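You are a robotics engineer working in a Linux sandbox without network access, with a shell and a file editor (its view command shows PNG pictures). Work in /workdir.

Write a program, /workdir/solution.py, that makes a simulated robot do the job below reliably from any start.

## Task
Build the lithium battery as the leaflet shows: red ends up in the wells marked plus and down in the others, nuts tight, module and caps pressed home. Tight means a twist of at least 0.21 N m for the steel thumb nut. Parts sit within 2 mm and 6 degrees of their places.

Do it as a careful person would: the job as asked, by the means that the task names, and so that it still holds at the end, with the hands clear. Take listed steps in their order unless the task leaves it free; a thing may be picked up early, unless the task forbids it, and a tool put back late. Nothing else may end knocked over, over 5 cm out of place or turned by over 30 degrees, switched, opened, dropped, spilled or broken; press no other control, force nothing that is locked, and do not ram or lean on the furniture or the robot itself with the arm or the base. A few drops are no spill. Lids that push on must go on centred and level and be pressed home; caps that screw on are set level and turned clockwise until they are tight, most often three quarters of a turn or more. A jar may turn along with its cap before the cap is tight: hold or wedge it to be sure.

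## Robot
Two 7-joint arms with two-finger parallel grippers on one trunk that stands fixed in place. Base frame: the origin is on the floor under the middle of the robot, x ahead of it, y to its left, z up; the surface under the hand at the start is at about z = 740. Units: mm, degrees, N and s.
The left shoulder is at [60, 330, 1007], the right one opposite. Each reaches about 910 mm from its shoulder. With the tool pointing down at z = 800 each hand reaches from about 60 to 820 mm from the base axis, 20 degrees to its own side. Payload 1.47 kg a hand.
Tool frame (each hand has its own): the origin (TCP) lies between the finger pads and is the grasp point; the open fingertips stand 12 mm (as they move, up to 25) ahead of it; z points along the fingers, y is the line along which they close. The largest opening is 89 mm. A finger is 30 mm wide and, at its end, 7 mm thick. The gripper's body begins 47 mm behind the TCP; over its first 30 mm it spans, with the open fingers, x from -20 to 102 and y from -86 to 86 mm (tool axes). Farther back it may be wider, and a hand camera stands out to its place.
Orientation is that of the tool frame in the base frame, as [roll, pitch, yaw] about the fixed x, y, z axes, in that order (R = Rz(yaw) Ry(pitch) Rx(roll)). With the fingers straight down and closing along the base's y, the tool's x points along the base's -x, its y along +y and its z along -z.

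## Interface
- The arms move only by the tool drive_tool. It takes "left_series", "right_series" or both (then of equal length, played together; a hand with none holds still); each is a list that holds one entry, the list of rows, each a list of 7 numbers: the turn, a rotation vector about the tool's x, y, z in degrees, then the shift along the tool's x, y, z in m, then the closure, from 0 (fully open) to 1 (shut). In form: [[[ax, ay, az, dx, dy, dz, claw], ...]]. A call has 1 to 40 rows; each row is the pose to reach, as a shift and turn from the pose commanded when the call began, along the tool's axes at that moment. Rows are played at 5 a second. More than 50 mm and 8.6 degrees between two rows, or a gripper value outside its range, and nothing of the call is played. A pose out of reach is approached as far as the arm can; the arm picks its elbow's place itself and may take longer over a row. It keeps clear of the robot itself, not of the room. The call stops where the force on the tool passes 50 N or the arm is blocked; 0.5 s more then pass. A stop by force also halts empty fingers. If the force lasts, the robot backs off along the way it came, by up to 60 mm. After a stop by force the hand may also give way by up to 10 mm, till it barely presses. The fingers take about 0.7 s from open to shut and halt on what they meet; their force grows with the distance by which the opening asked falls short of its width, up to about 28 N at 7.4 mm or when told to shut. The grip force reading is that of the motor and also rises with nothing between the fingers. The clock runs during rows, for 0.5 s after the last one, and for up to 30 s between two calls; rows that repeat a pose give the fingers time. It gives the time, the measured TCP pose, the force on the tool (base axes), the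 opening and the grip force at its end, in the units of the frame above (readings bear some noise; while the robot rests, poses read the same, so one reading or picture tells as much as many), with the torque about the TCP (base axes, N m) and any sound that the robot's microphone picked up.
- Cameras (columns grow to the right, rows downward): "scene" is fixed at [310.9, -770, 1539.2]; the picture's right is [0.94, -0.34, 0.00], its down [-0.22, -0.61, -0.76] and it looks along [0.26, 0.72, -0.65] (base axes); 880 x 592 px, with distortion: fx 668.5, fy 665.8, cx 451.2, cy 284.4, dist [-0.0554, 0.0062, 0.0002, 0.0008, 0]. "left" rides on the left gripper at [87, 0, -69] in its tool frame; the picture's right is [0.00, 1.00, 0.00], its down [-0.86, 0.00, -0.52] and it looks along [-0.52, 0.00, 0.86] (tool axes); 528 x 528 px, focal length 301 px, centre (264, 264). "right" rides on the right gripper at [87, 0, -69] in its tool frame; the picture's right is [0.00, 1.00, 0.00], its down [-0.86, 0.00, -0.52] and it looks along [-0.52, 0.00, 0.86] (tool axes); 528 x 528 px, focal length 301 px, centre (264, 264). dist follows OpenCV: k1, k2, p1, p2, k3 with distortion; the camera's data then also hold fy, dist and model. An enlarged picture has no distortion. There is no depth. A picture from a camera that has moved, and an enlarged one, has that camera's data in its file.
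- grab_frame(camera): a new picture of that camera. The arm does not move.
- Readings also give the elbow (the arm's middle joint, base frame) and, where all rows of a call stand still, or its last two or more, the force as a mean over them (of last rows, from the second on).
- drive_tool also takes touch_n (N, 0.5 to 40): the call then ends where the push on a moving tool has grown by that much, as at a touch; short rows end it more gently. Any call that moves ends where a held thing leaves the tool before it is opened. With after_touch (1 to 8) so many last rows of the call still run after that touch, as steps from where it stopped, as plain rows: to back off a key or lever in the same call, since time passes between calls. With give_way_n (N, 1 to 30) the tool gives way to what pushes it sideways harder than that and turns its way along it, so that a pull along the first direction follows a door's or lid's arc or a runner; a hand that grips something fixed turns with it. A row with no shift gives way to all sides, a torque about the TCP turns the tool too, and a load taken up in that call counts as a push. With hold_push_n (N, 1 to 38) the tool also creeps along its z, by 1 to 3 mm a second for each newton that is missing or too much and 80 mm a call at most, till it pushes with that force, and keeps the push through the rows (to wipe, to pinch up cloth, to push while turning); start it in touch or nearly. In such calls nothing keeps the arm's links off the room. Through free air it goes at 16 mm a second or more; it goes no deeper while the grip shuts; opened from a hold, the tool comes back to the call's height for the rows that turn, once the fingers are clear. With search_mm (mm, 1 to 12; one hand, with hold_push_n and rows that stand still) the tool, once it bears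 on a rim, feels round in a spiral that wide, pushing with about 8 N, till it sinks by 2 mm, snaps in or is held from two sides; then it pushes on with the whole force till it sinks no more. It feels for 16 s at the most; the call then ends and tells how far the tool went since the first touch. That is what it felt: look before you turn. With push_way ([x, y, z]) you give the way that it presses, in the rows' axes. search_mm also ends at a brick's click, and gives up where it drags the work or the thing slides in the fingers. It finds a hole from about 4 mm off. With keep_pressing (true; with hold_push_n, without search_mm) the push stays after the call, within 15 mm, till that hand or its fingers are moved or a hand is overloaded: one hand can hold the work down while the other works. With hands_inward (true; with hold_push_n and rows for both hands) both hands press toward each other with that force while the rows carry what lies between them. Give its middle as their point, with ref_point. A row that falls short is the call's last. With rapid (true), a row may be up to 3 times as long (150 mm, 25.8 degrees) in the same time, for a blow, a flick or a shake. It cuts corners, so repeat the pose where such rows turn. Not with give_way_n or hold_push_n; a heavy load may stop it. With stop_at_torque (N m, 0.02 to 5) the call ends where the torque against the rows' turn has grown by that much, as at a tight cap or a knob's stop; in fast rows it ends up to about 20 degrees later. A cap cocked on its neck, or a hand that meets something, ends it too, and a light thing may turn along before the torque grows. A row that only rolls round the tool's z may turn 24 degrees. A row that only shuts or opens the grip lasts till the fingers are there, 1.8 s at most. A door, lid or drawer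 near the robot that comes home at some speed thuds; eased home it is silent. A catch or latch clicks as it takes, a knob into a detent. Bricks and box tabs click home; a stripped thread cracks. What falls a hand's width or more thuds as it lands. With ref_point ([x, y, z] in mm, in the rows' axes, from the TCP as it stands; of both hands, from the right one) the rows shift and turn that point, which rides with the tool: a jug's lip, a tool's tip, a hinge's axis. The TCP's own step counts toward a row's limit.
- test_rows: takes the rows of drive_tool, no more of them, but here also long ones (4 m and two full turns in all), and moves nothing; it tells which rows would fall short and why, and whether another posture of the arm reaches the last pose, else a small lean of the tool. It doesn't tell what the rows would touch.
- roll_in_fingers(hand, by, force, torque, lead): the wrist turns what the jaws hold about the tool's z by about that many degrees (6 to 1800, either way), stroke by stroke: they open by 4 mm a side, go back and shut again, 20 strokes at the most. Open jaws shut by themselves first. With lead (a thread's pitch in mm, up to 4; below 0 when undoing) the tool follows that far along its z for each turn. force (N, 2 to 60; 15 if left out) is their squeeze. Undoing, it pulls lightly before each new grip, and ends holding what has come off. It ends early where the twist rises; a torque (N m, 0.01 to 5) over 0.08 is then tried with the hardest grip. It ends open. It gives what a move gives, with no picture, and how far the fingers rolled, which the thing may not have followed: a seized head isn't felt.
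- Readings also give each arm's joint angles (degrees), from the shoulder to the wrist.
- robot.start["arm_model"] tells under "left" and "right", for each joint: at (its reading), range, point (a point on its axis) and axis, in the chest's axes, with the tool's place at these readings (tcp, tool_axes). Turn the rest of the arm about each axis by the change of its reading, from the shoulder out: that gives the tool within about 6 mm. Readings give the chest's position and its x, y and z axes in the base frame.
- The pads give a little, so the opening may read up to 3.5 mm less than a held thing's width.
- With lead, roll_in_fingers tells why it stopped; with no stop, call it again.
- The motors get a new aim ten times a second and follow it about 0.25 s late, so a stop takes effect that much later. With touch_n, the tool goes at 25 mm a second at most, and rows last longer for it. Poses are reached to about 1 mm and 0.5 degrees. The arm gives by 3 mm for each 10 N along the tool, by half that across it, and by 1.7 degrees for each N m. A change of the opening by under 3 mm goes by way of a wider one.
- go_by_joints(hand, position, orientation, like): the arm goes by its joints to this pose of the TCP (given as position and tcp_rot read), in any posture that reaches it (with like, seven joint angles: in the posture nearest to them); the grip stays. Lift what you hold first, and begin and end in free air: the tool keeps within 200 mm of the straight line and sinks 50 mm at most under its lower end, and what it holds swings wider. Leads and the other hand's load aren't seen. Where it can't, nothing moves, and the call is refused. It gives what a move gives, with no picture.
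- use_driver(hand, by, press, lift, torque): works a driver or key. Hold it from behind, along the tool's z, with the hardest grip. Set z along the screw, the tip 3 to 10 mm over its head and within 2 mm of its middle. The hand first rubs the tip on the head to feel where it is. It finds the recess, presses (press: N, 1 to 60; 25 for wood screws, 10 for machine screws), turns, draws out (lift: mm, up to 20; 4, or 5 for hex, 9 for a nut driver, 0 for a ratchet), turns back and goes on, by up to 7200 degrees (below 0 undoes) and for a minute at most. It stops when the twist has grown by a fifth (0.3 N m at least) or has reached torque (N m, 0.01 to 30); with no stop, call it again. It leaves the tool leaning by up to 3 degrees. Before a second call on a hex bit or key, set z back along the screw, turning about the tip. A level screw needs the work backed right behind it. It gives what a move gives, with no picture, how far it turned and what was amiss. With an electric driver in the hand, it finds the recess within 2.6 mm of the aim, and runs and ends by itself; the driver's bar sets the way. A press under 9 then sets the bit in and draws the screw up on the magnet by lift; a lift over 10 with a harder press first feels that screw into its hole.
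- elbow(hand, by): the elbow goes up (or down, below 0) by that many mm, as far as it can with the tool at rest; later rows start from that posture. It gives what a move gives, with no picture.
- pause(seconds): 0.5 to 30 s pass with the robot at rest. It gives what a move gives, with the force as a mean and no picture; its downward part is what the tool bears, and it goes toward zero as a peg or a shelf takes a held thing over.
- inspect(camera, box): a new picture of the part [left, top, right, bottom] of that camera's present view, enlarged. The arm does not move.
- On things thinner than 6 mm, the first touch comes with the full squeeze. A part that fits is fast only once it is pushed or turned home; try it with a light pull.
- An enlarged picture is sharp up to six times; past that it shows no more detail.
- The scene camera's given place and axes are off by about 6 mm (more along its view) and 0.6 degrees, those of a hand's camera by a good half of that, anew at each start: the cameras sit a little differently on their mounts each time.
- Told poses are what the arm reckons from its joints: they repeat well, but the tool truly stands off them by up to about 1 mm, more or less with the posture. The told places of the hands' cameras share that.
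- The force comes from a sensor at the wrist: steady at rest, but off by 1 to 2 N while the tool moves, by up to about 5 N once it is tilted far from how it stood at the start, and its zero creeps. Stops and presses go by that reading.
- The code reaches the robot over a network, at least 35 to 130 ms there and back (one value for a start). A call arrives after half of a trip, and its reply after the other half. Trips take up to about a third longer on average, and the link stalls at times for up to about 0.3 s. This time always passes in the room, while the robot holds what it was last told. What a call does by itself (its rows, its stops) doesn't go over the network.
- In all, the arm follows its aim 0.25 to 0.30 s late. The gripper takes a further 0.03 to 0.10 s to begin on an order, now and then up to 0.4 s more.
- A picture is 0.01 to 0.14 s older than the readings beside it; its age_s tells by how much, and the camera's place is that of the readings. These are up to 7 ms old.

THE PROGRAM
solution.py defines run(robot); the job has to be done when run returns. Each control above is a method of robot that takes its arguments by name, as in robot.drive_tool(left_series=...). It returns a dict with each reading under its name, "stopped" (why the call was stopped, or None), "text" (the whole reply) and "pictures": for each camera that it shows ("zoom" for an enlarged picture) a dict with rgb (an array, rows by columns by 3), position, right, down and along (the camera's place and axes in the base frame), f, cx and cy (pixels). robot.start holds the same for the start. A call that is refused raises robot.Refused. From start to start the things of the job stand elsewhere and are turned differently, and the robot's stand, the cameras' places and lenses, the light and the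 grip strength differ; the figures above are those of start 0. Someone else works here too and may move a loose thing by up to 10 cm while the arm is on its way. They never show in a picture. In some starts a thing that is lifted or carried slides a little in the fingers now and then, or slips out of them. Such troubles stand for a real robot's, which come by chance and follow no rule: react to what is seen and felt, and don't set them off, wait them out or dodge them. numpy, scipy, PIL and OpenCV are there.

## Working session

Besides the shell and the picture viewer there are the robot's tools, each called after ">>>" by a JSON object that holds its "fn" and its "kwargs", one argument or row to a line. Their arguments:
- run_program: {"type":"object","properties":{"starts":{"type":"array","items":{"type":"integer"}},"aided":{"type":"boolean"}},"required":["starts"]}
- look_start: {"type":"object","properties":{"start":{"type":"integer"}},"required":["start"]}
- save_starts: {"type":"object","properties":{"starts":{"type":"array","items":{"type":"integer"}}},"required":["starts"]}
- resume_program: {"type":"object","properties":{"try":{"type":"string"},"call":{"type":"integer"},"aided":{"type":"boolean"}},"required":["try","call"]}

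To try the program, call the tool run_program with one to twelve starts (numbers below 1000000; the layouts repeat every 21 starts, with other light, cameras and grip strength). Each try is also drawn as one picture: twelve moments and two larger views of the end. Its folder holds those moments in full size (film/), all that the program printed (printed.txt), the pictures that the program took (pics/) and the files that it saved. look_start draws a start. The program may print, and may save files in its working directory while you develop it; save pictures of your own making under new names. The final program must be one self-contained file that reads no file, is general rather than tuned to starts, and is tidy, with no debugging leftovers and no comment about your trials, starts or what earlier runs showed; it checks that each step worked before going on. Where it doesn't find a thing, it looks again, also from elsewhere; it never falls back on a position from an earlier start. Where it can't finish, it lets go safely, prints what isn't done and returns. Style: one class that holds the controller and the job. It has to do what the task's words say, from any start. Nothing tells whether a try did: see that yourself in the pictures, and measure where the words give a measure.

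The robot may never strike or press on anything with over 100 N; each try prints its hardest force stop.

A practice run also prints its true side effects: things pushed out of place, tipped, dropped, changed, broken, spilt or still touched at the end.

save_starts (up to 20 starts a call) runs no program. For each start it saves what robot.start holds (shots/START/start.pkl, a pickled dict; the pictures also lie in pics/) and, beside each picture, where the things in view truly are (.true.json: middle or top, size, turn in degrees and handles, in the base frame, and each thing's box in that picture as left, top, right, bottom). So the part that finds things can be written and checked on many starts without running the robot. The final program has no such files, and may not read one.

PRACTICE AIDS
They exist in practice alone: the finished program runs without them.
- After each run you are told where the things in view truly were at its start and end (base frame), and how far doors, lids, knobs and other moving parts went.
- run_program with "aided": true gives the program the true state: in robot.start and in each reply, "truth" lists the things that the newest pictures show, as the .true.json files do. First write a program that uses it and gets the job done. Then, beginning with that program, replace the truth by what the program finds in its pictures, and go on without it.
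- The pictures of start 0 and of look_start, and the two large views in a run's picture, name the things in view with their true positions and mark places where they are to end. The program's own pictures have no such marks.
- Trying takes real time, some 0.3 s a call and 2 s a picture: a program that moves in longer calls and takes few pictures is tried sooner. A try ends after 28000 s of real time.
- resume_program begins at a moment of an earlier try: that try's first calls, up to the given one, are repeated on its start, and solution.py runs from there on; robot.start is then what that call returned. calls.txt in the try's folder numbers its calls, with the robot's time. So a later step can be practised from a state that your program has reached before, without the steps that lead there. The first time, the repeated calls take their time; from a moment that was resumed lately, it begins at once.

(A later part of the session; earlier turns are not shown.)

```bash
cd /workdir; cat src/a_head.py src/a_more.py
```

```text
"""Builds the lithium battery of the leaflet with a two-armed robot.

Every part is a small model of boxes and rods.  The hand cameras find the parts
by their outlines; a planner picks the hand, the grip and, where a part lies the
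wrong way or too far off, a place to set it down and take it anew.  Each step is
checked by touch, sound or sight before the next one begins.

Lengths are in mm, angles in degrees, poses are 4 x 4 matrices.
"""
import time
from collections import Counter
from functools import partial
from types import SimpleNamespace as Record

import cv2
import numpy as np
from scipy.spatial.transform import Rotation

X, Y, Z = np.eye(3)
TABLE, TRAY_TOP, CRUISE = 740.0, 751.0, 885.0  # heights; the hands travel above the last one
WIDEST = 88.9  # the fingers' greatest opening
AMPLE, SAFELY_IN = 13.0, 110.0  # room enough above a thing, and from the table's front edge
HANDS = ("left", "right")
OTHER = dict(zip(HANDS, HANDS[::-1]))
# How far a pose may be off, as shifts and turns: of a thing that rests on the floor, and of any other.
RESTING, LOOSE = (9, 9, 0.1, 0.1, 0.1, 12), (9, 9, 6, 12, 12, 12)
# The same in the tool's axes: of a part as it was gripped, and of one that has slid between the pads.
GRIPPED, SLID = (2, 0.5, 0.3, 0.5, 2, 0.5), (9, 0.5, 9, 1, 15, 1)
GIVE = np.array([0.15, 0.15, 0.3])  # of the arm, in mm per N along the tool's axes
NUDGES = 1.2 * np.array([0 * X, 0 * X, X, -X, Y, -Y])


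def frame(turn=(0, 0, 0), shift=(0, 0, 0)):
    """Poses from rotation vectors and shifts."""
    turn, shift = np.broadcast_arrays(np.asarray(turn, float), np.asarray(shift, float))
    pose = np.zeros(turn.shape[:-1] + (4, 4))
    matrices = Rotation.from_rotvec(np.radians(turn.reshape(-1, 3))).as_matrix()
    pose[..., :3, :3] = matrices.reshape(turn.shape + (3,))
    pose[..., :3, 3] = shift
    pose[..., 3, 3] = 1
    return pose


def turned(axis, angles):
    return frame(np.multiply.outer(angles, axis))


def shifted(shift):
    return frame(shift=shift)


def raised(pose, height):
    return shifted(height * Z) @ pose


def inverse(pose):
    result = np.array(pose)
    result[..., :3, :3] = np.swapaxes(pose[..., :3, :3], -1, -2)
    result[..., :3, 3] = -(result[..., :3, :3] @ pose[..., :3, 3:])[..., 0]
    return result


def spun(pose, vectors):
    return vectors @ np.swapaxes(pose[..., :3, :3], -1, -2)


def placed(pose, points):
    offset = pose[..., :3, 3]
    return spun(pose, points) + (offset if pose.ndim == 2 else offset[..., None, :])


def turn_of(pose):
    return np.degrees(Rotation.from_matrix(pose[..., :3, :3]).as_rotvec())


def length(vectors):
    return np.linalg.norm(vectors, axis=-1)


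def angle_between(a, b):
    return np.degrees(np.arccos(np.clip((a * b).sum(-1), -1, 1)))


def lattice(*ranges):
    return np.stack(np.meshgrid(*ranges, indexing="ij"), -1).reshape(-1, len(ranges))


def about(pose, turn, point):
    """The pose after a turn (base axes) about a point."""
    return frame(turn, point) @ shifted(-np.asarray(point)) @ pose


def tool_at(position, heading=0.0, tilt=0.0):
    """Fingers down with the camera toward the heading; a tilt swings the fingertips that way."""
    return shifted(position) @ turned(Z, heading) @ turned(Y, -tilt) @ turned(X, 180)


def levelled(pose, height):
    return frame(np.degrees(np.arctan2(pose[1, 0], pose[0, 0])) * Z, (*pose[:2, 3], height))


def camera_of(picture):
    return np.vstack([np.column_stack([picture[key] for key in ("right", "down", "along", "position")]), (0, 0, 0, 1)])


# ---------------------------------------------------------------- shapes
# A colour is the direction, in log RGB, in which a face differs from what lies beside it.
RED, BLUE, GREEN = np.array([[1.4, -1.4, 0], [-1.6, 0, 1.6], [-2, 2, 0]])
YELLOW, LIGHT = np.array([[-1.5, 3, -1.5], [0.8, 0.8, 0.8]])
DARK, UNWOODEN, ANY = -LIGHT, 1.6 * BLUE, np.zeros(3)


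def edge(points, normal, hidden, outward, colour, radius=0.0):
    """Edge samples of a face.  They show while its normal faces the camera and `hidden` does not."""
    tangent = np.cross(normal, outward) if np.any(normal) else outward
    columns = np.broadcast_arrays(points, tangent, normal, hidden, colour)
    return np.hstack([*columns, np.full((len(points), 1), radius)])


def spread(extent):
    count = int(np.clip(0.75 * extent ** 0.7, 1, 26))
    return ((np.arange(count) + 0.5) / count - 0.5) * extent


def block(x, y, z0, z1, size_x, size_y, sides=None, top=None, rounding=0.0):
    """A box, or a flat mark where z0 == z1; `sides` colours its outline, `top` its upper face."""
    centre, half = np.array([x, y, (z0 + z1) / 2]), np.array([size_x, size_y, z1 - z0]) / 2
    core, samples = half - rounding, []
    for i, j, s, t in lattice(range(3), range(3), (1, -1), (1, -1)):
        marked = top is not None and (i, s) == (2, 1)
        if i != j and (marked or sides is not None):
            normal, outward, k = s * np.eye(3)[i], t * np.eye(3)[j], 3 - i - j
            points = centre + core * (normal + outward) + np.outer(spread(2 * core[k]), np.eye(3)[k])
            samples.append(edge(points, normal, outward * (not marked), outward, top if marked else sides, rounding))
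    return [[*centre, *half, 0]] * bool(z1 > z0), samples


def rod(x, y, z0, z1, diameter, sides=None, top=None, bottom=None, rounding=(0.0, 0.0)):
    """An upright cylinder, or a round mark where z0 == z1; `rounding` is for its lower and upper rim."""
    centre, radius = np.array([x, y, (z0 + z1) / 2]), diameter / 2
    angles = np.linspace(0, 2 * np.pi, int(np.clip(1.25 * diameter, 10, 24)), endpoint=False)
    radial, samples = np.c_[np.cos(angles), np.sin(angles), 0 * angles], []
    for normal, face, fillet in ((-Z, bottom, rounding[0]), (Z, top, rounding[1])):
        points = centre + radial * (radius - fillet) + normal * ((z1 - z0) / 2 - fillet)
        if face is not None:
            samples.append(edge(points, normal, 0 * Z, radial, face, fillet))
        elif sides is not None:
            samples.append(edge(points, normal, radial, radial, sides, fillet))
        if sides is not None:
            samples.append(edge(points, radial, normal, normal, sides, fillet))
            axis = centre + np.outer(spread(z1 - z0 - 2 * max(rounding)), Z)
            samples.append(edge(axis, 0 * Z, 0 * Z, normal, sides, radius))
    return [[*centre, radius, radius, (z1 - z0) / 2, 1]] * bool(z1 > z0), samples


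def skin(solids, spacing):
    """Points on the surfaces of solids."""
    clouds = []
    for *centre, a, b, c, is_rod in solids:
        half = np.array([a, b, c])
        points = lattice(*[np.linspace(-1, 1, int(np.ceil(2 * h / spacing)) + 1) for h in half])
        points = points[abs(points).max(1) == 1]
        if is_rod:
            points[:, :2] *= (abs(points[:, :2]).max(1) / (length(points[:, :2]) + 1e-9))[:, None]
        clouds.append(centre + points * half)
    return np.vstack(clouds)


def shape(kind, pieces, rests, step, cue=None, rotary=False):
    """A model.  It is looked for in its `rests` (turns), every `step` mm where its middle shows the `cue`."""
    solids = np.array([solid for piece in pieces for solid in piece[0]], float)
    samples = np.vstack([rows for piece in pieces for rows in piece[1]])
    hull = skin(solids, max(4, solids[:, 3:6].max() / 12))
    return Record(kind=kind, solids=solids, samples=samples, hull=hull, size=length(hull).max(),
                  corners=[skin([solid], 12 if solid[6] else 999) for solid in solids],
                  rests=rests, step=step, cue=cue, rotary=rotary, fallen=False)


def varied(record, **changes):
    return Record(**{**vars(record), **changes})


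def rolled(rolls, count, widest=180, pitches=(0,)):
    """Turns by each roll about y, then by each pitch about x, and then by `count` yaws."""
    yaw, pitch, roll = lattice(np.linspace(-widest, widest, count, endpoint=False), pitches, rolls).T
    return turned(Z, yaw) @ turned(X, pitch) @ turned(Y, roll)


ENDWISE = turned(Y, np.array([0.0, 180.0]))
# Wells in the leaflet's order, back row first: x, y and whether the red end is up.
WELLS = [(33 - 66 * row, 100 - 40 * i, (i + row) % 2 == 0) for row in range(2) for i in range(6)]
WELL_FLOOR, LID_SEAT, STUD_Y, STUD_TOP = 9.0, 71.0, 137.0, 95.0
CONNECTOR_TOP, TERMINALS = 27.5, {"black cap": (-33, 98), "red cap": (-33, -98)}
SMALL_PARTS, BASES = ("nut", "module", *TERMINALS), ("holder", "lid")


def well_signs(x, y, plus):
    z = WELL_FLOOR + 0.6
    if plus:
        return [rod(x, y, z, z, 26, top=RED), block(x, y, z, z, 4, 16, top=LIGHT), block(x, y, z, z, 16, 4, top=LIGHT)]
    return [rod(x, y, z, z, 26, top=LIGHT), block(x, y, z, z, 4, 16, top=DARK)]


def cap(kind, colour):
    return shape(kind, [rod(0, 0, -10, 9.6, 19.7, colour, rounding=(1.3, 3)), rod(0, 0, -10, -10, 10.5, bottom=DARK)],
                 np.r_[ENDWISE, rolled([90], 12)], 4, colour, rotary=True)


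SHAPES = {model.kind: model for model in (
    shape("tray",
          [block(0, 0, 0, 11, 340, 720), block(0, 0, 11, 11, 320, 700, top=UNWOODEN)]
          + [rod(x, y, 11, 17, 42.3, top=-UNWOODEN) for x, y in lattice((-95, -29, 37, 103), (201, 263, 325))]
          + [block(x, -296, 11, 23, 6, 80, top=-UNWOODEN) for x in (88, 110)]
          + [block(x, -200, 11, 33, 24, 24) for x in (-60, 80)],
          rolled([0], 12, 24), 12),
    shape("leaflet",
          [([], block(0, 0, 0, 320, 4, 410, UNWOODEN)[1])]
          + [block(0, 0, z, z + 20, 4, 410) for z in range(0, 320, 20)], rolled([30], 10, 25), 16),
    shape("holder",
          [block(0, 0, 0, 6, 116, 310, DARK), block(-36, -136, 6, 6, 36, 30, top=RED),
           block(0, 0, 6, WELL_FLOOR, 106, 240)]
          + [block(x, 0, 6, 27.5, 3.5, 240) for x in (-51.25, -14.75, 14.75, 51.25)]
          + [block(x, y, 6, 27.5, 40, 7) for x, y in lattice((33, -33), np.linspace(-120, 120, 7))]
          + [block(0, y, 6, 40, 12, 16) for y in (98, -98)]
          + [rod(0, y, 6, STUD_TOP, 8) for y in (STUD_Y, -STUD_Y)]
          + [sign for well in WELLS for sign in well_signs(*well)],
          rolled([0], 20, 50), 7),
    shape("lid",
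          [block(0, 0, 8, 13, 106, 310, DARK), block(0, 0, 13, CONNECTOR_TOP, 24, 60, top=LIGHT),
           block(0, 11, CONNECTOR_TOP, CONNECTOR_TOP, 4.2, 18.2, top=DARK),
           block(0, -14, CONNECTOR_TOP, CONNECTOR_TOP, 4.2, 10.2, top=DARK),
           rod(-33, -98, 13, 14.5, 28, top=RED), rod(-33, 98, 13, 14.5, 28, top=ANY)]
          + [block(x, 0, 0, 8, 2, 310) for x in (52, -52)]
          + [block(x, y, 14, 14, 16, 56, top=LIGHT) for x, y in ((33, 80), (33, 0), (33, -80), (-33, 40), (-33, -40))]
          + [rod(0, y, 13, 13, 9.6, top=DARK) for y in (STUD_Y, -STUD_Y)]
          + [rod(x, y, 14.5, 30, 9, ANY, rounding=(0, 1.2)) for x, y in TERMINALS.values()],
          rolled([0], 60), 8, LIGHT),
    shape("divider",
          [block(0, 0, -33, 33, 2, 200, YELLOW)], rolled([0, 90], 60, 90), 5, YELLOW),
    shape("cell",
          [rod(0, 0, -35, 26.5, 32.2, BLUE, rounding=(1.1, 0)), rod(0, 0, 26.5, 34.8, 32.5, RED, rounding=(0, 0.9)),
           rod(0, 0, 35.3, 35.3, 12.8, top=-RED), rod(0, 0, -35.3, -35.3, 27.5, bottom=ANY)],
          np.r_[ENDWISE, rolled([90], 20)], 6, BLUE, rotary=True),
    shape("module",
          [block(0, 0, -8, 8, 29.6, 67.6, GREEN, rounding=1.2), block(0, -22, 8, 8, 22.2, 16.2, top=-GREEN),
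           block(0, 11, -18, -8, 3.8, 18, DARK), block(0, -14, -18, -8, 3.8, 10, DARK)],
          np.r_[rolled([0, 36, -36, 90, -90, 180], 24), rolled([0], 24, pitches=(25, -25))], 5, GREEN),
    cap("red cap", RED),
    cap("black cap", DARK),
    shape("nut",
          [rod(0, 0, -1, 11, 27.2, ANY, top=ANY), rod(0, 0, -11, -1, 16, ANY, bottom=ANY),
           rod(0, 0, 11, 11, 8.6, top=DARK), rod(0, 0, -11, -11, 8.6, bottom=DARK)],
          np.r_[ENDWISE, rolled([90, 65], 12)], 4, ANY, rotary=True),
)}
# The same models as they are looked for on top of other things, or leaning on them.
FALLEN = {kind: varied(SHAPES[kind], rests=rests, step=step, fallen=True) for kind, rests, step in (
    ("cell", np.r_[ENDWISE, rolled(range(18, 180, 18), 20)], 6),
    ("divider", rolled(range(0, 180, 30), 16, 90, range(-22, 23, 11)), 12),
    ("lid", rolled(range(-60, 61, 20), 40, 180, range(-20, 21, 10)), 12),
    ("module", rolled(range(0, 360, 30), 16, 180, range(-60, 61, 30)), 6),
    *((kind, SHAPES[kind].rests, 4) for kind in ("nut", *TERMINALS)),
)}
COUNTS = {"tray": 1, "leaflet": 1, "holder": 1, "lid": 1, "divider": 1, "cell": 12,
          "module": 1, "red cap": 1, "black cap": 1, "nut": 2}


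def fingertip(gap):
    """How far the fingertips stand ahead of the TCP."""
    return np.sqrt(55 ** 2 - (gap / 2 - 9) ** 2) - 30.04


def finger_solids(gap):
    tip, inner = fingertip(gap), gap / 2
    return np.array([block(0, side * (inner + y), tip - z0, tip - z1, width, thick)[0][0] for side in (1, -1)
                     for y, z0, z1, width, thick in ((3.5, 38, 0, 30, 7), (10, 38, 10, 16, 6))])


def hand_solids(gap):
    """The gripper without its fingers: links, body, camera and wrist."""
    tip, inner = fingertip(gap), gap / 2
    links = [block(0, side * (inner + y), tip - z0, tip - z1, 24, thick) for side in (1, -1)
             for y, z0, z1, thick in ((14, 50, 26, 22), (18, 62, 38, 36), (22, 80, 50, 52))]
    body = [block(7, 0, -80, -47, 56, 104), block(-43, 0, -115, -80, 26, 34), block(96, 0, -98, -64, 36, 26),
            block(-1, 0, -155, -80, 74, 104), block(60, 0, -128, -88, 50, 16), rod(0, 0, -290, -155, 90)]
    return np.array([piece[0][0] for piece in links + body])


def entry(solids, origin, direction, shrink=0.0):
    """For each solid and ray, after how many direction lengths the ray enters it (inf if it misses)."""
    solids = solids[:, None]
    origin, half = origin - solids[..., :3], np.maximum(solids[..., 3:6] - shrink, 0.1)
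    direction = np.where(abs(direction) < 1e-9, 1e-9, direction)
    near, far = (-half * np.sign(direction) - origin) / direction, (half * np.sign(direction) - origin) / direction
    near, far = near.max(-1), far.min(-1)
    a = (direction[..., :2] ** 2).sum(-1)
    middle = -(origin[..., :2] * direction[..., :2]).sum(-1) / a
    spare = half[..., 0] ** 2 - ((origin[..., :2] + middle[..., None] * direction[..., :2]) ** 2).sum(-1)
    chord = np.where(solids[..., 6] > 0, np.sign(spare) * np.sqrt(abs(spare) / a), np.inf)
    near, far = np.maximum(near, middle - chord), np.minimum(far, middle + chord)
    return np.where((near < far) & (far > 0), near, np.inf)


# ---------------------------------------------------------------- heights
GRID_ORIGIN, GRID_SIZE = np.array([-100, -900]), np.array([1300, 1800])


def relief_of(things):
    """The heights of things on a 1 mm grid over the workplace, kept by the margin they are widened by."""
    tops = [placed(thing.pose, corners) for thing in things for corners in thing.shape.corners]
    heights = np.full(GRID_SIZE, TABLE, np.float32)
    for points in sorted(tops, key=lambda points: points[:, 2].max()):
        polygon = cv2.convexHull(((points[:, :2] - GRID_ORIGIN)[:, ::-1] * 8).astype(np.int32))
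        cv2.fillConvexPoly(heights, polygon, points[:, 2].max(), shift=3)
    return {0: heights}


def under(relief, points, margin=0):
    """The greatest height within `margin` of each point."""
    if margin not in relief:
        form = cv2.MORPH_ELLIPSE if margin < 10 else cv2.MORPH_RECT
        relief[margin] = cv2.dilate(relief[0], cv2.getStructuringElement(form, (2 * margin + 1,) * 2))
    cells = np.clip((points[..., :2] - GRID_ORIGIN + 0.5).astype(int), 0, GRID_SIZE - 1)
    return relief[margin][cells[..., 0], cells[..., 1]]


def clearance(relief, poses, points, margin):
    """For each pose, how far the points that ride with it are above everything."""
    batches = (placed(batch, points) for batch in np.array_split(poses, len(poses) // 500 + 1))
    return np.concatenate([(cloud[..., 2] - under(relief, cloud, margin)).min(-1) for cloud in batches])


# ---------------------------------------------------------------- grips
def hand_points(*gaps):
    """Points on the hand at each of these openings."""
    return Record(tips=skin(finger_solids(gaps[0])[::2], 99), fingers=skin(np.vstack([*map(finger_solids, gaps)]), 7),
                  front=skin(np.r_[hand_solids(gaps[0])[:6], hand_solids(gaps[-1])[:9]], 14),
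                  back=skin(hand_solids(0)[9:], 24))


def pinch(kind, closings, width, face, enough, depths, sides=(0,), turns=np.arange(0, 360, 7.5), spare=10.0, cost=0.0):
    """The tool poses, in a part's axes, that pinch it along the y axes of the `closings`, and what each costs.

    `face` is the extent in x and z of what the pads can press on, `enough` the share of it that holds well.
    """
    contacts = lattice(*[np.linspace(-0.5, 0.5, min(int(size) + 1, 41)) * size for size in (face[0], 0, face[1])])
    body, tip, grips, costs = skin(SHAPES[kind].solids, 5), fingertip(width), [], []
    depth, side = lattice(depths, sides).T[..., None]
    for closing in closings:
        for turn in turned(Y, np.array(turns, float)):
            x, _, z = spun(inverse(turn), contacts).T
            end = z.min() + depth
            middle = (x * (z < end)).sum(1, keepdims=True) / (z < end).sum(1, keepdims=True) + side
            hold = ((abs(x - middle) < 14) & (z < end - 0.5) & (z > end - 38)).mean(1) / enough
            tools = closing @ turn @ shifted(np.c_[middle, 0 * end, end - tip])
            u, v, w = np.moveaxis(placed(inverse(tools), body), -1, 0)
            on_palm = w < np.where(abs(u) < 45, tip - 50, -55)
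            on_finger = (abs(v) > width / 2 + 0.6) & (abs(u) < 17) & (w < tip + 1.5)
            good = (hold > 0.25) & ~(on_palm | on_finger).any(1)
            grips.append(tools[good])
            costs.append((cost + 10 * (1 - np.minimum(hold, 1)) ** 2 + (side[:, 0] / 14) ** 2 - 0.2 * np.minimum(hold, 1.3))[good])
    return Record(width=width, opening=width + spare, grips=np.concatenate(grips), costs=np.concatenate(costs),
                  points=hand_points(width, width + spare))


def both_ways(turn=(0, 0, 0), shift=(0, 0, 0)):
    return frame(turn, shift) @ turned(Z, np.array([0.0, 180.0]))


def small_pinches(kind, middle, width, height, enough):
    """Plain pinches of a small round part, and finely spaced ones by a corner of the pads that can turn it over."""
    alike = kind, [shifted(middle * Z)], width, (0, height), enough
    return [pinch(*alike, (6, 9, 12, 15, 19), (-7, 0, 7)),
            pinch(*alike, np.arange(4, 17, 1.5), np.arange(-13, 14, 2), lattice((30, 60), (0, 90, 180, 270)).sum(1))]


PINCHES = {
    "cell": [pinch("cell", [frame()], 32, (0, 68), 0.32, (14, 19, 25, 33, 42), (-10, 0, 10)),
             pinch("cell", both_ways(90 * X), 70, (20, 20), 0.8, (16, 19), turns=[0], spare=12, cost=1)],
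    "divider": [pinch("divider", both_ways(90 * Z, aside * Y), 2, (30, 66), 0.2, (11, 14, 17, 20), spare=8, cost=abs(aside) / 6)
                for aside in (0, 25, -25, 50, -50)],
    "lid": [pinch("lid", both_ways(shift=20.25 * Z), 60, (24, 14.5), 0.8, (10, 12.5)),
            pinch("lid", both_ways(90 * Z, 20.25 * Z), 24, (30, 14.5), 0.8, (10, 12.5), cost=3)],
    "module": [pinch("module", both_ways(90 * Z), 29.6, (40, 16), 0.55, (10, 14, 18, 24), (-8, 0, 8)),
               pinch("module", both_ways(), 67.6, (29.6, 16), 0.75, (10, 14, 18, 24), (-8, 0, 8))],
    "nut": small_pinches("nut", 5, 27.2, 12, 0.9),
    **{kind: small_pinches(kind, 0, 19.7, 18, 0.7) for kind in TERMINALS},
}
# The turns that leave a part as it was, and those in which it can be set down on the way.
TWINS = {kind: turned(Z, np.arange(0.0, 360, 15 if SHAPES[kind].rotary else 180 if kind == "divider" else 360))
         for kind in PINCHES}
PARK_TURNS = {**{kind: np.r_[ENDWISE, rolled([90], 8)] for kind in PINCHES}, "divider": np.zeros((0, 4, 4)),
              "lid": rolled([0], 8), "module": rolled([36, -36, 90, -90, 180], 8)}
# How far the hand may lean, and how far the part may be off the hand's axis, when a part goes into its place.
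LEAN_LIMITS = {"cell": (31, 99), "divider": (23, 99), "lid": (16, 99), "module": (23, 7), "nut": (3, 1),
               "red cap": (23, 9), "black cap": (23, 9)}


REGRIP_COST = 4.0
# The surveys of the table in turn: how far to each side of its middle the cameras aim, and their headings and tilts.
SURVEYS = ((225, ((55, 12), (-55, 12))), (225, ((0, 0), (-100, 20))), (350, ((55, 12), (-55, 12))),
           (110, ((0, 0), (0, 55))), (280, ((100, 20), (0, 45))))
# The thumb nuts: their thread, a stroke of the wrist and the fingers' opening.
PITCH, THREAD_LENGTH, STROKE, NUT_OPENING = 1.25, 7.0, 238.0, 37.0
# Twists in N m: of a nut that bears, of one that is tight with a margin, and the most that is applied.
BEARING, TIGHT, FIRM = 0.2, 0.24, 0.36


# Where each part goes, in the holder's axes and in the leaflet's order.
SEATS = ([("cell", shifted([x, y, WELL_FLOOR + 35]) @ ENDWISE[int(not red_up)]) for x, y, red_up in WELLS]
         + [("divider", shifted(42 * Z)), ("lid", shifted(LID_SEAT * Z))]
         + [("nut", shifted([0, y, LID_SEAT + 24.7])) for y in (STUD_Y, -STUD_Y)]
         + [("module", shifted((LID_SEAT + CONNECTOR_TOP + 8) * Z))]
         + [(kind, shifted([x, y, LID_SEAT + 24.5])) for kind, (x, y) in TERMINALS.items()])


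def joined(base, part, pose):
    """The model of a base with an upright or upturned part fixed on it, with the edges that show from above."""
    solids, samples = part.solids.copy(), part.samples.copy()
    solids[:, :3], samples[:, :3] = placed(pose, solids[:, :3]), placed(pose, samples[:, :3])
    samples[:, 3:12] = spun(pose, samples[:, 3:12].reshape(-1, 3)).reshape(-1, 9)
    showing = np.isinf(entry(solids, base.samples[:, :3], Z, -0.5)).all(0)
    pieces = (base.solids, [base.samples[showing]]), (solids, [samples[samples[:, 8] > 0.5]])
    return shape(base.kind, pieces, base.rests, base.step)


def refined(model):
    """The model with half the steps between the places and turns in which it is looked for."""
    return varied(model, rests=np.r_[model.rests, turned(Z, 15) @ model.rests], step=model.step / 2)


# ---------------------------------------------------------------- arms
# Balls that cover the hand, and the radii of all the points that `bones` gives.
HAND_BALLS = np.array([(0, 0, -230, 60), (0, 0, -130, 60), (0, 0, -10, 45), (95, 0, -80, 30), (0, 65, -60, 30), (0, -65, -60, 30)])
GIRTHS = np.r_[[60] * 7, HAND_BALLS[:, 3]]


def link_moves(arm, joints):
    """How each link has moved from where the arm's model has it."""
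    moves = frame((joints - arm.at)[..., None] * arm.axes, arm.points) @ shifted(-arm.points)
    for i in range(1, 7):
        moves[..., i, :, :] = moves[..., i - 1, :, :] @ moves[..., i, :, :]
    return moves


def tool_of(arm, joints):
    return link_moves(arm, joints)[..., 6, :, :] @ arm.tool


def bones(arm, joints):
    """Points along the forearm, the last of them the wrist, and then in the hand."""
    moves, elbow, wrist = link_moves(arm, joints), arm.points[3], arm.points[5]
    forearm = np.r_[elbow + np.outer((110, -110), arm.axes[3]), np.linspace(elbow, wrist, 5)]
    return np.concatenate([placed(moves[:, 3], forearm), placed(moves[:, 6] @ arm.tool, HAND_BALLS[:, :3])], 1)


def arm_of(model, chest):
    """An arm's chain, with the measures that it has when all joints read zero."""
    tool = shifted(model["tcp"])
    tool[:3, :3] = Rotation.from_matrix(np.transpose(model["tool_axes"])).as_matrix()
    axes = spun(chest, np.array(model["axis"]))
    arm = Record(at=np.array(model["at"]), points=placed(chest, np.array(model["point"])),
                 axes=axes / length(axes)[:, None], tool=chest @ tool, mirror=np.sign(axes[0, 2]))
    moves = link_moves(arm, np.zeros(7))
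    elbow, wrist = (placed(moves[i], arm.points[i]) for i in (3, 5))
    arm.upper, arm.fore = elbow - arm.points[1], wrist - elbow
    arm.wrist = placed(inverse(moves[6] @ arm.tool), wrist)
    arm.rest = postures(arm, tool_at(arm.points[1] * (0, 1.05, 0) + (500, 0, 1240)))
    forearm = bones(arm, arm.rest[None])[0]
    arm.resting = np.r_[forearm, np.linspace(arm.points[1] - 250 * Z, arm.points[1], 4), [(arm.points[1] + forearm[2]) / 2]]
    return arm


def postures(arm, tools, slack=0):
    """Joint angles for tool poses, with the third joint at zero so that the elbow stands up; nan if out of reach."""
    x, y, z, position = np.moveaxis(tools[..., :3, :], -1, 0)
    upper, fore = length(arm.upper), length(arm.fore)
    hub = position + arm.wrist[2] * z - arm.points[1]
    pointing, outward = hub * (1, 1, 0), 0 * hub
    for _ in range(8):
        last, outward = outward, pointing - (pointing * z).sum(-1, keepdims=True) * z
        outward /= length(outward)[..., None] + 1e-9
        wrist = hub + arm.wrist[0] * outward
        span, bearing = length(wrist), np.arctan2(wrist[..., 1], wrist[..., 0])
        slope = np.arccos(wrist[..., 2] / span)
        shoulder = slope - np.arccos(np.clip((upper ** 2 + span ** 2 - fore ** 2) / (2 * upper * span), -1, 1))
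        forearm = slope + np.arccos(np.clip((fore ** 2 + span ** 2 - upper ** 2) / (2 * fore * span), -1, 1))
        shoulder, forearm = shoulder - np.arctan2(*arm.upper[::2]), forearm - np.arctan2(*arm.fore[::2])
        pointing = np.stack([np.sin(forearm) * np.cos(bearing), np.sin(forearm) * np.sin(bearing), np.cos(forearm)], -1)
    level, hinge = np.stack([-np.sin(bearing), np.cos(bearing), 0 * bearing], -1), np.cross(outward, z)
    twist = np.arctan2((np.cross(level, hinge) * pointing).sum(-1), (level * hinge).sum(-1))
    bend, roll = np.arccos((pointing * z).sum(-1)), np.arctan2(-(outward * y).sum(-1), (outward * x).sum(-1))
    joints = np.degrees(np.stack([arm.mirror * bearing, shoulder, 0 * span, forearm - shoulder,
                                  arm.mirror * twist, bend, arm.mirror * roll], -1))
    within = (joints + slack > (-100, -70, -1, 36, -115, 12, -135)) & (joints - slack < (100, 100, 1, 174, 115, 135, 135))
    return np.where((within.all(-1) & (angle_between(last, outward) < 1))[..., None], joints, np.nan)


class Trouble(Exception):
    """A step did not go as planned."""


class Refusal(Trouble):
    """The robot did not take a call."""


class BatteryBuilder:
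    """The controller of both arms and the job that it does."""
```

```bash
cd /workdir; cat src/b_core.py src/c_sight.py
```

```text
    def __init__(self, robot):
        self.robot, self.readings = robot, dict(robot.start)
        chest = shifted(robot.start["chest position"])
        chest[:3, :3] = np.transpose(robot.start["chest axes"])
        self.arms, self.eye, self.mount, self.opening, self.aimed = {}, {}, {}, {}, {}
        self.bias, self.settled, self.snaps = {hand: np.zeros(3) for hand in HANDS}, False, 0
        for self.hand in HANDS:
            picture = robot.start["pictures"][self.hand]
            self.arms[self.hand] = arm_of(robot.start["arm_model"][self.hand], chest)
            self.eye[self.hand] = Record(pose=inverse(self.tool()) @ camera_of(picture), f=picture["f"],
                                         half=len(picture["rgb"]) / 2)
            self.mount[self.hand], self.opening[self.hand], self.aimed[self.hand] = np.eye(4), WIDEST, self.tool()
        self.things, self.seated, self.to_come = [], [], dict(COUNTS)
        self.load, self.holder, self.offered = None, None, False
        self.walls, self.brink = np.full(2, np.inf), -np.inf
        self.failures, self.mistaken, self.surveys, self.done, self.called = [], [], 0, [], time.monotonic()

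    # ------------------------------------------------------------ motion of the working hand

    def read(self, name):
        return np.array(self.readings[f"{self.hand}_{name}"], float)

    def tool(self):
        return frame(Rotation.from_euler("xyz", self.read("tcp_rot"), degrees=True).as_rotvec(degrees=True),
                     self.read("position") + self.bias[self.hand])

    def call(self, control, aim=None, may_stop=False, **arguments):
        """Uses a control, keeps track of aim and load, and raises Trouble if the call is refused or cut short."""
        try:
            reply = getattr(self.robot, control)(**arguments)
        except self.robot.Refused as refusal:
            raise Refusal(f"{control} was refused: {refusal}")
        self.readings.update(reply)
        self.called = time.monotonic()
        self.snaps += "heard: snap" in reply["text"]
        self.settled = aim is None
        if reply["stopped"] or "hold_push_n" in arguments:
            aim = self.tool() @ shifted(-GIVE * (self.read("ft_force") @ self.tool()[:3, :3]))
        if aim is not None:
            self.aimed[self.hand] = aim
        if self.load:
            self.load.thing.pose = self.tool() @ self.load.pose
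            if self.read("finger_gap") < max(self.load.way.width - 6, 0.8) or "left the" in str(reply["stopped"]):
                lost, self.load = self.load.thing, None
                self.forget(lost)
                raise Trouble(f"the {lost.kind} slipped out of the fingers")
        if reply["stopped"] and not may_stop:
            raise Trouble(f"the {self.hand} hand was stopped: {reply['stopped']}")
        return reply

    def stay_in_touch(self):
        """Keeps the link to the robot alive during long computations."""
        if time.monotonic() - self.called > 15:
            self.call("pause", seconds=0.5)

    def drive(self, rows, gap=None, **options):
        """Plays rows of turns and shifts (mm) from the pose aimed at last, with an opening of the fingers."""
        gap = self.opening[self.hand] = self.opening[self.hand] if gap is None else gap
        series = [[*np.multiply(row, [1, 1, 1, 1e-3, 1e-3, 1e-3]).tolist(), float(1 - gap / WIDEST)] for row in rows]
        aim = self.aimed[self.hand] @ frame(rows[-1][:3], rows[-1][3:])
        return self.call("drive_tool", aim, bool(options), **{f"{self.hand}_series": [series]}, **options)

    def move(self, *tools, step=45.0, dwell=0, **options):
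        """Drives the tool along straight lines through the poses, `step` mm a row."""
        rows, last = [], np.eye(4)
        for pose in inverse(self.aimed[self.hand]) @ np.array(tools):
            turn, shift = turn_of(inverse(last) @ pose), pose[:3, 3] - last[:3, 3]
            shares = np.linspace(0, 1, int(max(length(shift) / step, length(turn) / 8)) + 2)[1:, None]
            between, last = shifted(shares * shift) @ last @ frame(shares * turn), pose
            rows += [*np.c_[turn_of(between), between[:, :3, 3]]]
        return self.drive(rows + rows[-1:] * dwell, **options)

    def feel(self, *tools, force=4, step=4.5):
        """Moves slowly through the poses till something is touched; returns how far above the last one it ends."""
        self.move(*tools, step=step, touch_n=force)
        return self.tool()[2, 3] - tools[-1][2, 3]

    def press(self, force, **options):
        """Pushes straight down with a force, and eases off again."""
        self.drive(np.zeros((6, 6)), hold_push_n=force, push_way=(-self.tool()[2, :3]).tolist(), **options)
        self.move(self.tool())

    def open_to(self, gap):
        if gap != self.opening[self.hand]:
            self.drive(np.zeros((1, 6)), gap)

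    def go(self, joints, tool=None):
        """Goes to a posture by the joints, or by rows along the same way if that is refused."""
        arm, start = self.arms[self.hand], self.read("joint angles")
        tool = tool_of(arm, joints) if tool is None else tool
        try:
            self.call("go_by_joints", tool, hand=self.hand, position=(tool[:3, 3] - self.bias[self.hand]).tolist(),
                      like=joints.tolist(), orientation=Rotation.from_matrix(tool[:3, :3]).as_euler("xyz", degrees=True).tolist())
        except Refusal:
            way = np.r_[tool_of(arm, np.linspace(start, joints, int(abs(joints - start).max() / 5) + 2))[1:-1], [tool]]
            for stretch in np.array_split(way, len(way) // 10 + 1):
                self.move(*stretch)

    def outside(self):
        """Points on the hand and its load, in the tool's axes."""
        points = hand_points(float(self.read("finger_gap")))
        load = [placed(self.load.pose, self.load.thing.shape.hull)] if self.load else []
        return np.vstack([points.fingers, points.front, points.back, *load])

    def leeway(self, route, points, relief):
        """By how much a way through postures keeps the points of the hand, and the arm, off everything."""
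        path = np.linspace(route[:-1], route[1:], 70).reshape(-1, 7)
        return min(clearance(relief, tool_of(self.arms[self.hand], path), points, 12).min(),
                   self.room(self.hand, path, relief).min() + 25,
                   np.interp(self.spacing(self.hand, path).min(), (-100, 0), (1, AMPLE)))

    def travel(self, tool):
        """Goes to a tool pose through free air, in an arch if the straight way is too low."""
        start, end = self.read("joint angles"), postures(self.arms[self.hand], tool, slack=5)
        if np.isnan(end[0]):
            raise Trouble(f"the {self.hand} hand cannot reach {tool[:3, 3].round()}")
        points, relief = self.outside(), self.relief_without(self.load and self.load.thing)
        routes = [[start, end]] + [[start, (start + end) / 2 - arch * np.eye(7)[1], end] for arch in (6, 14, 26)]
        margins = [self.leeway(route, points, relief) for route in routes]
        if max(margins) < 0:
            raise Trouble(f"no free way leads to {tool[:3, 3].round()}")
        for joints in routes[np.argmax(margins)][1:-1]:
            self.go(joints)
        self.go(end, tool)

    def rest(self):
        self.travel(tool_of(self.arms[self.hand], self.arms[self.hand].rest))

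    def use(self, hand):
        """Makes a hand the working one; the other goes to rest."""
        if hand != self.hand:
            self.rest()
            self.hand = hand

    # ------------------------------------------------------------ sight

    def make_view(self, picture, hand, tool, gap):
        """A picture in log RGB with its camera's pose; the hand's own pixels are blanked."""
        view = Record(hand=hand, tool=tool, told=camera_of(picture), f=float(picture["f"]), centre=np.float32([picture["cx"], picture["cy"]]) - 0.5,
                      image=np.log(cv2.GaussianBlur(picture["rgb"].astype(np.float32), (0, 0), 0.8) + 10))
        solids = np.r_[finger_solids(gap), hand_solids(gap)[:7]] + [0, 0, 0, 1, 1, 1, 0]
        return self.blanked(view, [placed(tool, skin([solid], 8)) for solid in solids])

    def blanked(self, view, clouds):
        """The view without the pixels that clouds of points span."""
        blank, back = np.zeros(view.image.shape[:2], np.uint8), inverse(self.camera(view))
        for points in clouds:
            points = placed(back, points)
            pixels = np.clip(self.pixels(view, points[points[:, 2] > 10]), -3e4, 3e4)
            if len(pixels):
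                cv2.fillConvexPoly(blank, cv2.convexHull(pixels.astype(np.int32)), 1)
        return varied(view, image=np.where(blank[..., None], np.float32(np.nan), view.image))

    def camera(self, view):
        return view.told @ self.mount[view.hand]

    @staticmethod
    def pixels(view, points):
        return points[..., :2] * (view.f / np.maximum(points[..., 2:], 1e-3)) + view.centre

    def colours(self, view, points):
        """The picture's log RGB at points in the camera's axes; nan where it shows nothing."""
        pixels = self.pixels(view, points.reshape(-1, 3)).astype(np.float32)
        padded = np.resize(np.clip(pixels, -9, 9999), (len(pixels) // 1024 + 1, 1024, 2))
        values = cv2.remap(view.image, padded, None, cv2.INTER_LINEAR, borderValue=(np.nan,) * 3)
        return values.reshape(-1, 3)[:len(pixels)].reshape(points.shape)

    def hidden(self, view, points, things):
        """Which points lie behind the things."""
        eye, covered = self.camera(view)[:3, 3], np.zeros(len(points), bool)
        for thing in things:
            back = inverse(thing.pose)
            covered |= (entry(thing.shape.solids, placed(back, eye), spun(back, points - eye), 0.95) < 1).any(0)
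        return covered

    @staticmethod
    def outline(samples, eyes, slack=0):
        """For eyes in a shape's axes: which samples show or nearly so, where, and their outward directions."""
        point, tangent, normal, behind = (samples[:, i:i + 3] for i in (0, 3, 6, 9))
        sight = eyes[..., None, :] - point
        shows = ((sight * normal).sum(-1) >= -slack) & ((sight * behind).sum(-1) <= slack)
        outward = np.cross(tangent, sight)
        outward /= length(outward)[..., None] + 1e-9
        return shows, point + outward * samples[:, 15:], outward

    @staticmethod
    def contrast(step, colour):
        """How well steps in relative brightness per channel go with the colours of their edges."""
        along = np.einsum("...i,...i", step, np.float32(colour))
        if colour.any(-1).all():
            return along
        return np.where(colour.any(-1), along, 1.5 * np.sqrt(np.einsum("...i,...i", step, step)))

    def evidence(self, model, turns, spots, views, reach):
        """How well the outline stands out for each spot and turn, comparing points `reach` inside and outside it."""
        samples = model.samples[np.linspace(0, len(model.samples) - 1, min(len(model.samples), 160)).astype(int)]
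        (total, count), tiles = np.zeros((2, len(spots), len(turns))), (spots[:, :2] // 80) @ [1, 1000]
        bulk = model.solids[:4]
        for view in views:
            self.stay_in_touch()
            back = inverse(self.camera(view))
            centres, local = placed(back, spots).astype(np.float32), back @ turns
            local[:, :3, 3] -= back[:3, 3]
            aside = abs(self.pixels(view, centres) - len(view.image) / 2).max(1)
            inside = aside < len(view.image) / 2 + view.f * model.size / abs(centres[:, 2])
            groups = [np.flatnonzero(inside & (tiles == tile)) for tile in np.unique(tiles[inside])]
            for batch in (part for group in groups for part in np.array_split(group, len(group) * len(turns) // 15000 + 1)):
                eyes = inverse(shifted(centres[batch].mean(0)) @ local)[:, :3, 3]
                shows, points, outward = self.outline(samples, eyes)
                eyes = eyes[np.nonzero(shows)[0]]
                shows[shows] = (entry(bulk, eyes, points[shows] - eyes, 0.95) > 1).all(0)
                rows, columns = np.nonzero(shows)
                points, outward = placed(local, points)[shows], spun(local, outward)[shows]
                inner, outer = (self.colours(view, centres[batch, None] + np.float32(points + side * outward))
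                                for side in (-reach, reach))
                gain = np.clip(self.contrast(inner - outer, samples[columns, 12:15]), 0, 1)
                per_turn = np.eye(len(turns), dtype=np.float32)[rows]
                total[batch] += np.nan_to_num(gain) @ per_turn
                count[batch] += np.isfinite(gain) @ per_turn
        return total / (count + 0.4 * len(samples))

    def match_edges(self, thing, view, reach, visible):
        """Looks across the outline for the picture's edges: points, directions, offsets, strengths, pixel sizes."""
        camera = self.camera(view)
        shows, points, outward = self.outline(thing.shape.samples, placed(inverse(thing.pose), camera[:3, 3]))
        shows &= visible
        points, outward = placed(thing.pose, points[shows]), spun(thing.pose, outward[shows])
        local, across = placed(inverse(camera), points), spun(inverse(camera), outward)
        pixel = abs(local[:, 2]) / view.f
        stride = np.maximum(reach / 10, 0.4 * pixel)[:, None]
        steps = np.arange(-13, 14)
        profile = np.exp(self.colours(view, local[:, None] + (stride * steps)[..., None] * across[:, None]))
        seen = np.isfinite(profile[:, 9:18]).all((1, 2))
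        profile, stride = profile[seen], stride[seen]
        change = (profile[:, :-4] - profile[:, 4:]) / np.nanmean(profile, 1, keepdims=True)
        strength = np.nan_to_num(self.contrast(change, thing.shape.samples[shows][seen][:, None, 12:15]))
        before, at, after = strength[:, :-2], strength[:, 1:-1], strength[:, 2:]
        peaks = np.where((at >= before) & (at >= after), np.clip(at, 0, 0.8) / (1 + (steps[3:-3] / 8) ** 2), 0)
        pick = np.arange(len(peaks)), peaks.argmax(1)
        between = (before - after)[pick] / np.minimum(2 * (before - 2 * at + after)[pick], -1e-6)
        offset = (steps[3:-3][pick[1]] + np.clip(between, -0.5, 0.5)) * stride[:, 0]
        return points[seen], outward[seen], offset, np.clip((peaks[pick] - 0.05) / 0.15, 0, 1), pixel[seen]

    def unhidden(self, thing, view, others):
        eye = placed(inverse(thing.pose), self.camera(view)[:3, 3])
        shows, points, _ = self.outline(thing.shape.samples, eye, 8)
        points = placed(thing.pose, points)
        shows &= np.isfinite(self.colours(view, placed(inverse(self.camera(view)), points))[:, 0])
        if shows.any():
            near = [t for t in others if t is not thing
                    and length(t.pose[:2, 3] - thing.pose[:2, 3]) < t.shape.size + thing.shape.size + 100]
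            shows[shows] = ~self.hidden(view, points[shows], near + [thing])
        return shows

    def fit(self, things, views, reach, doubt=(20, 20, 20, 20, 20, 20), axes=np.eye(4), hand=None):
        """Draws the things' outlines onto the pictures' edges, and with `hand` corrects that camera's mount too.

        `doubt` says how far each pose may be off: shifts and turns about the given axes.
        Each thing gets its `quality` (the share of its outline found), `seen` and `merit`.
        """
        self.stay_in_touch()
        starts, size = [thing.pose for thing in things], 6 * len(things) + 6
        stiffness = np.kron(np.eye(2), axes[:3, :3]) @ np.diag(np.array(doubt, float) ** -2) @ np.kron(np.eye(2), axes[:3, :3].T)
        reaches = [reach, reach] + list(np.geomspace(reach, 0.8, int(1.5 * np.log2(reach)) + 2)[1:])
        for turn, reach in enumerate(reaches + [0.8]):
            if turn in (0, len(reaches) - 1):
                visible = [[self.unhidden(thing, view, self.things) for view in views] for thing in things]
            rows, found = [np.zeros((0, size + 3))], [[np.zeros(0)] for _ in things]
            for i, thing in enumerate(things):
                for view, mask in zip(views, visible[i]):
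                    if not mask.any():
                        continue
                    points, outward, offset, strength, pixel = self.match_edges(thing, view, reach, mask)
                    row = np.zeros((len(points), size + 3))
                    row[:, 6 * i:6 * i + 6] = np.c_[outward, np.radians(np.cross(points - thing.pose[:3, 3], outward))]
                    if view.hand == hand:
                        back = inverse(self.camera(view))
                        across = spun(back, outward)
                        row[:, -9:-3] = -np.c_[across, np.radians(np.cross(placed(back, points), across))]
                    row[:, -3:] = np.c_[offset, strength, np.hypot(0.6 * pixel, 0.15)]
                    rows.append(row)
                    found[i].append(strength * (abs(offset) < 0.45 + 1.2 * pixel))
            if turn == len(reaches):
                break
            rows = np.vstack(rows)
            slope, (offset, strength, noise) = rows[:, :-3], rows[:, -3:].T
            prior, pull = np.eye(size) * 1e-2, np.zeros(size)
            for i, (thing, start) in enumerate(zip(things, starts)):
                part = slice(6 * i, 6 * i + 6)
                prior[part, part] = 10 * stiffness
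                pull[part] = 10 * stiffness @ np.r_[start[:3, 3] - thing.pose[:3, 3], turn_of(start @ inverse(thing.pose))]
            step, noise = np.zeros(size), np.maximum(noise, reach / 5)
            for _ in range(5):
                weight = strength / (noise ** 2 + (offset - slope @ step) ** 2)
                step = np.linalg.solve(slope.T * weight @ slope + prior, slope.T @ (weight * offset) + pull)
            for thing, move in zip(things, step.reshape(-1, 6)):
                thing.pose = shifted(move[:3]) @ about(thing.pose, move[3:], thing.pose[:3, 3])
            if hand:
                self.mount[hand] = self.mount[hand] @ frame(step[-3:], step[-6:-3])
        for thing, hits in zip(things, map(np.concatenate, found)):
            thing.seen, thing.quality = len(hits), hits.sum() / max(len(hits), 1)
            thing.merit = thing.seen * thing.quality ** 4
```

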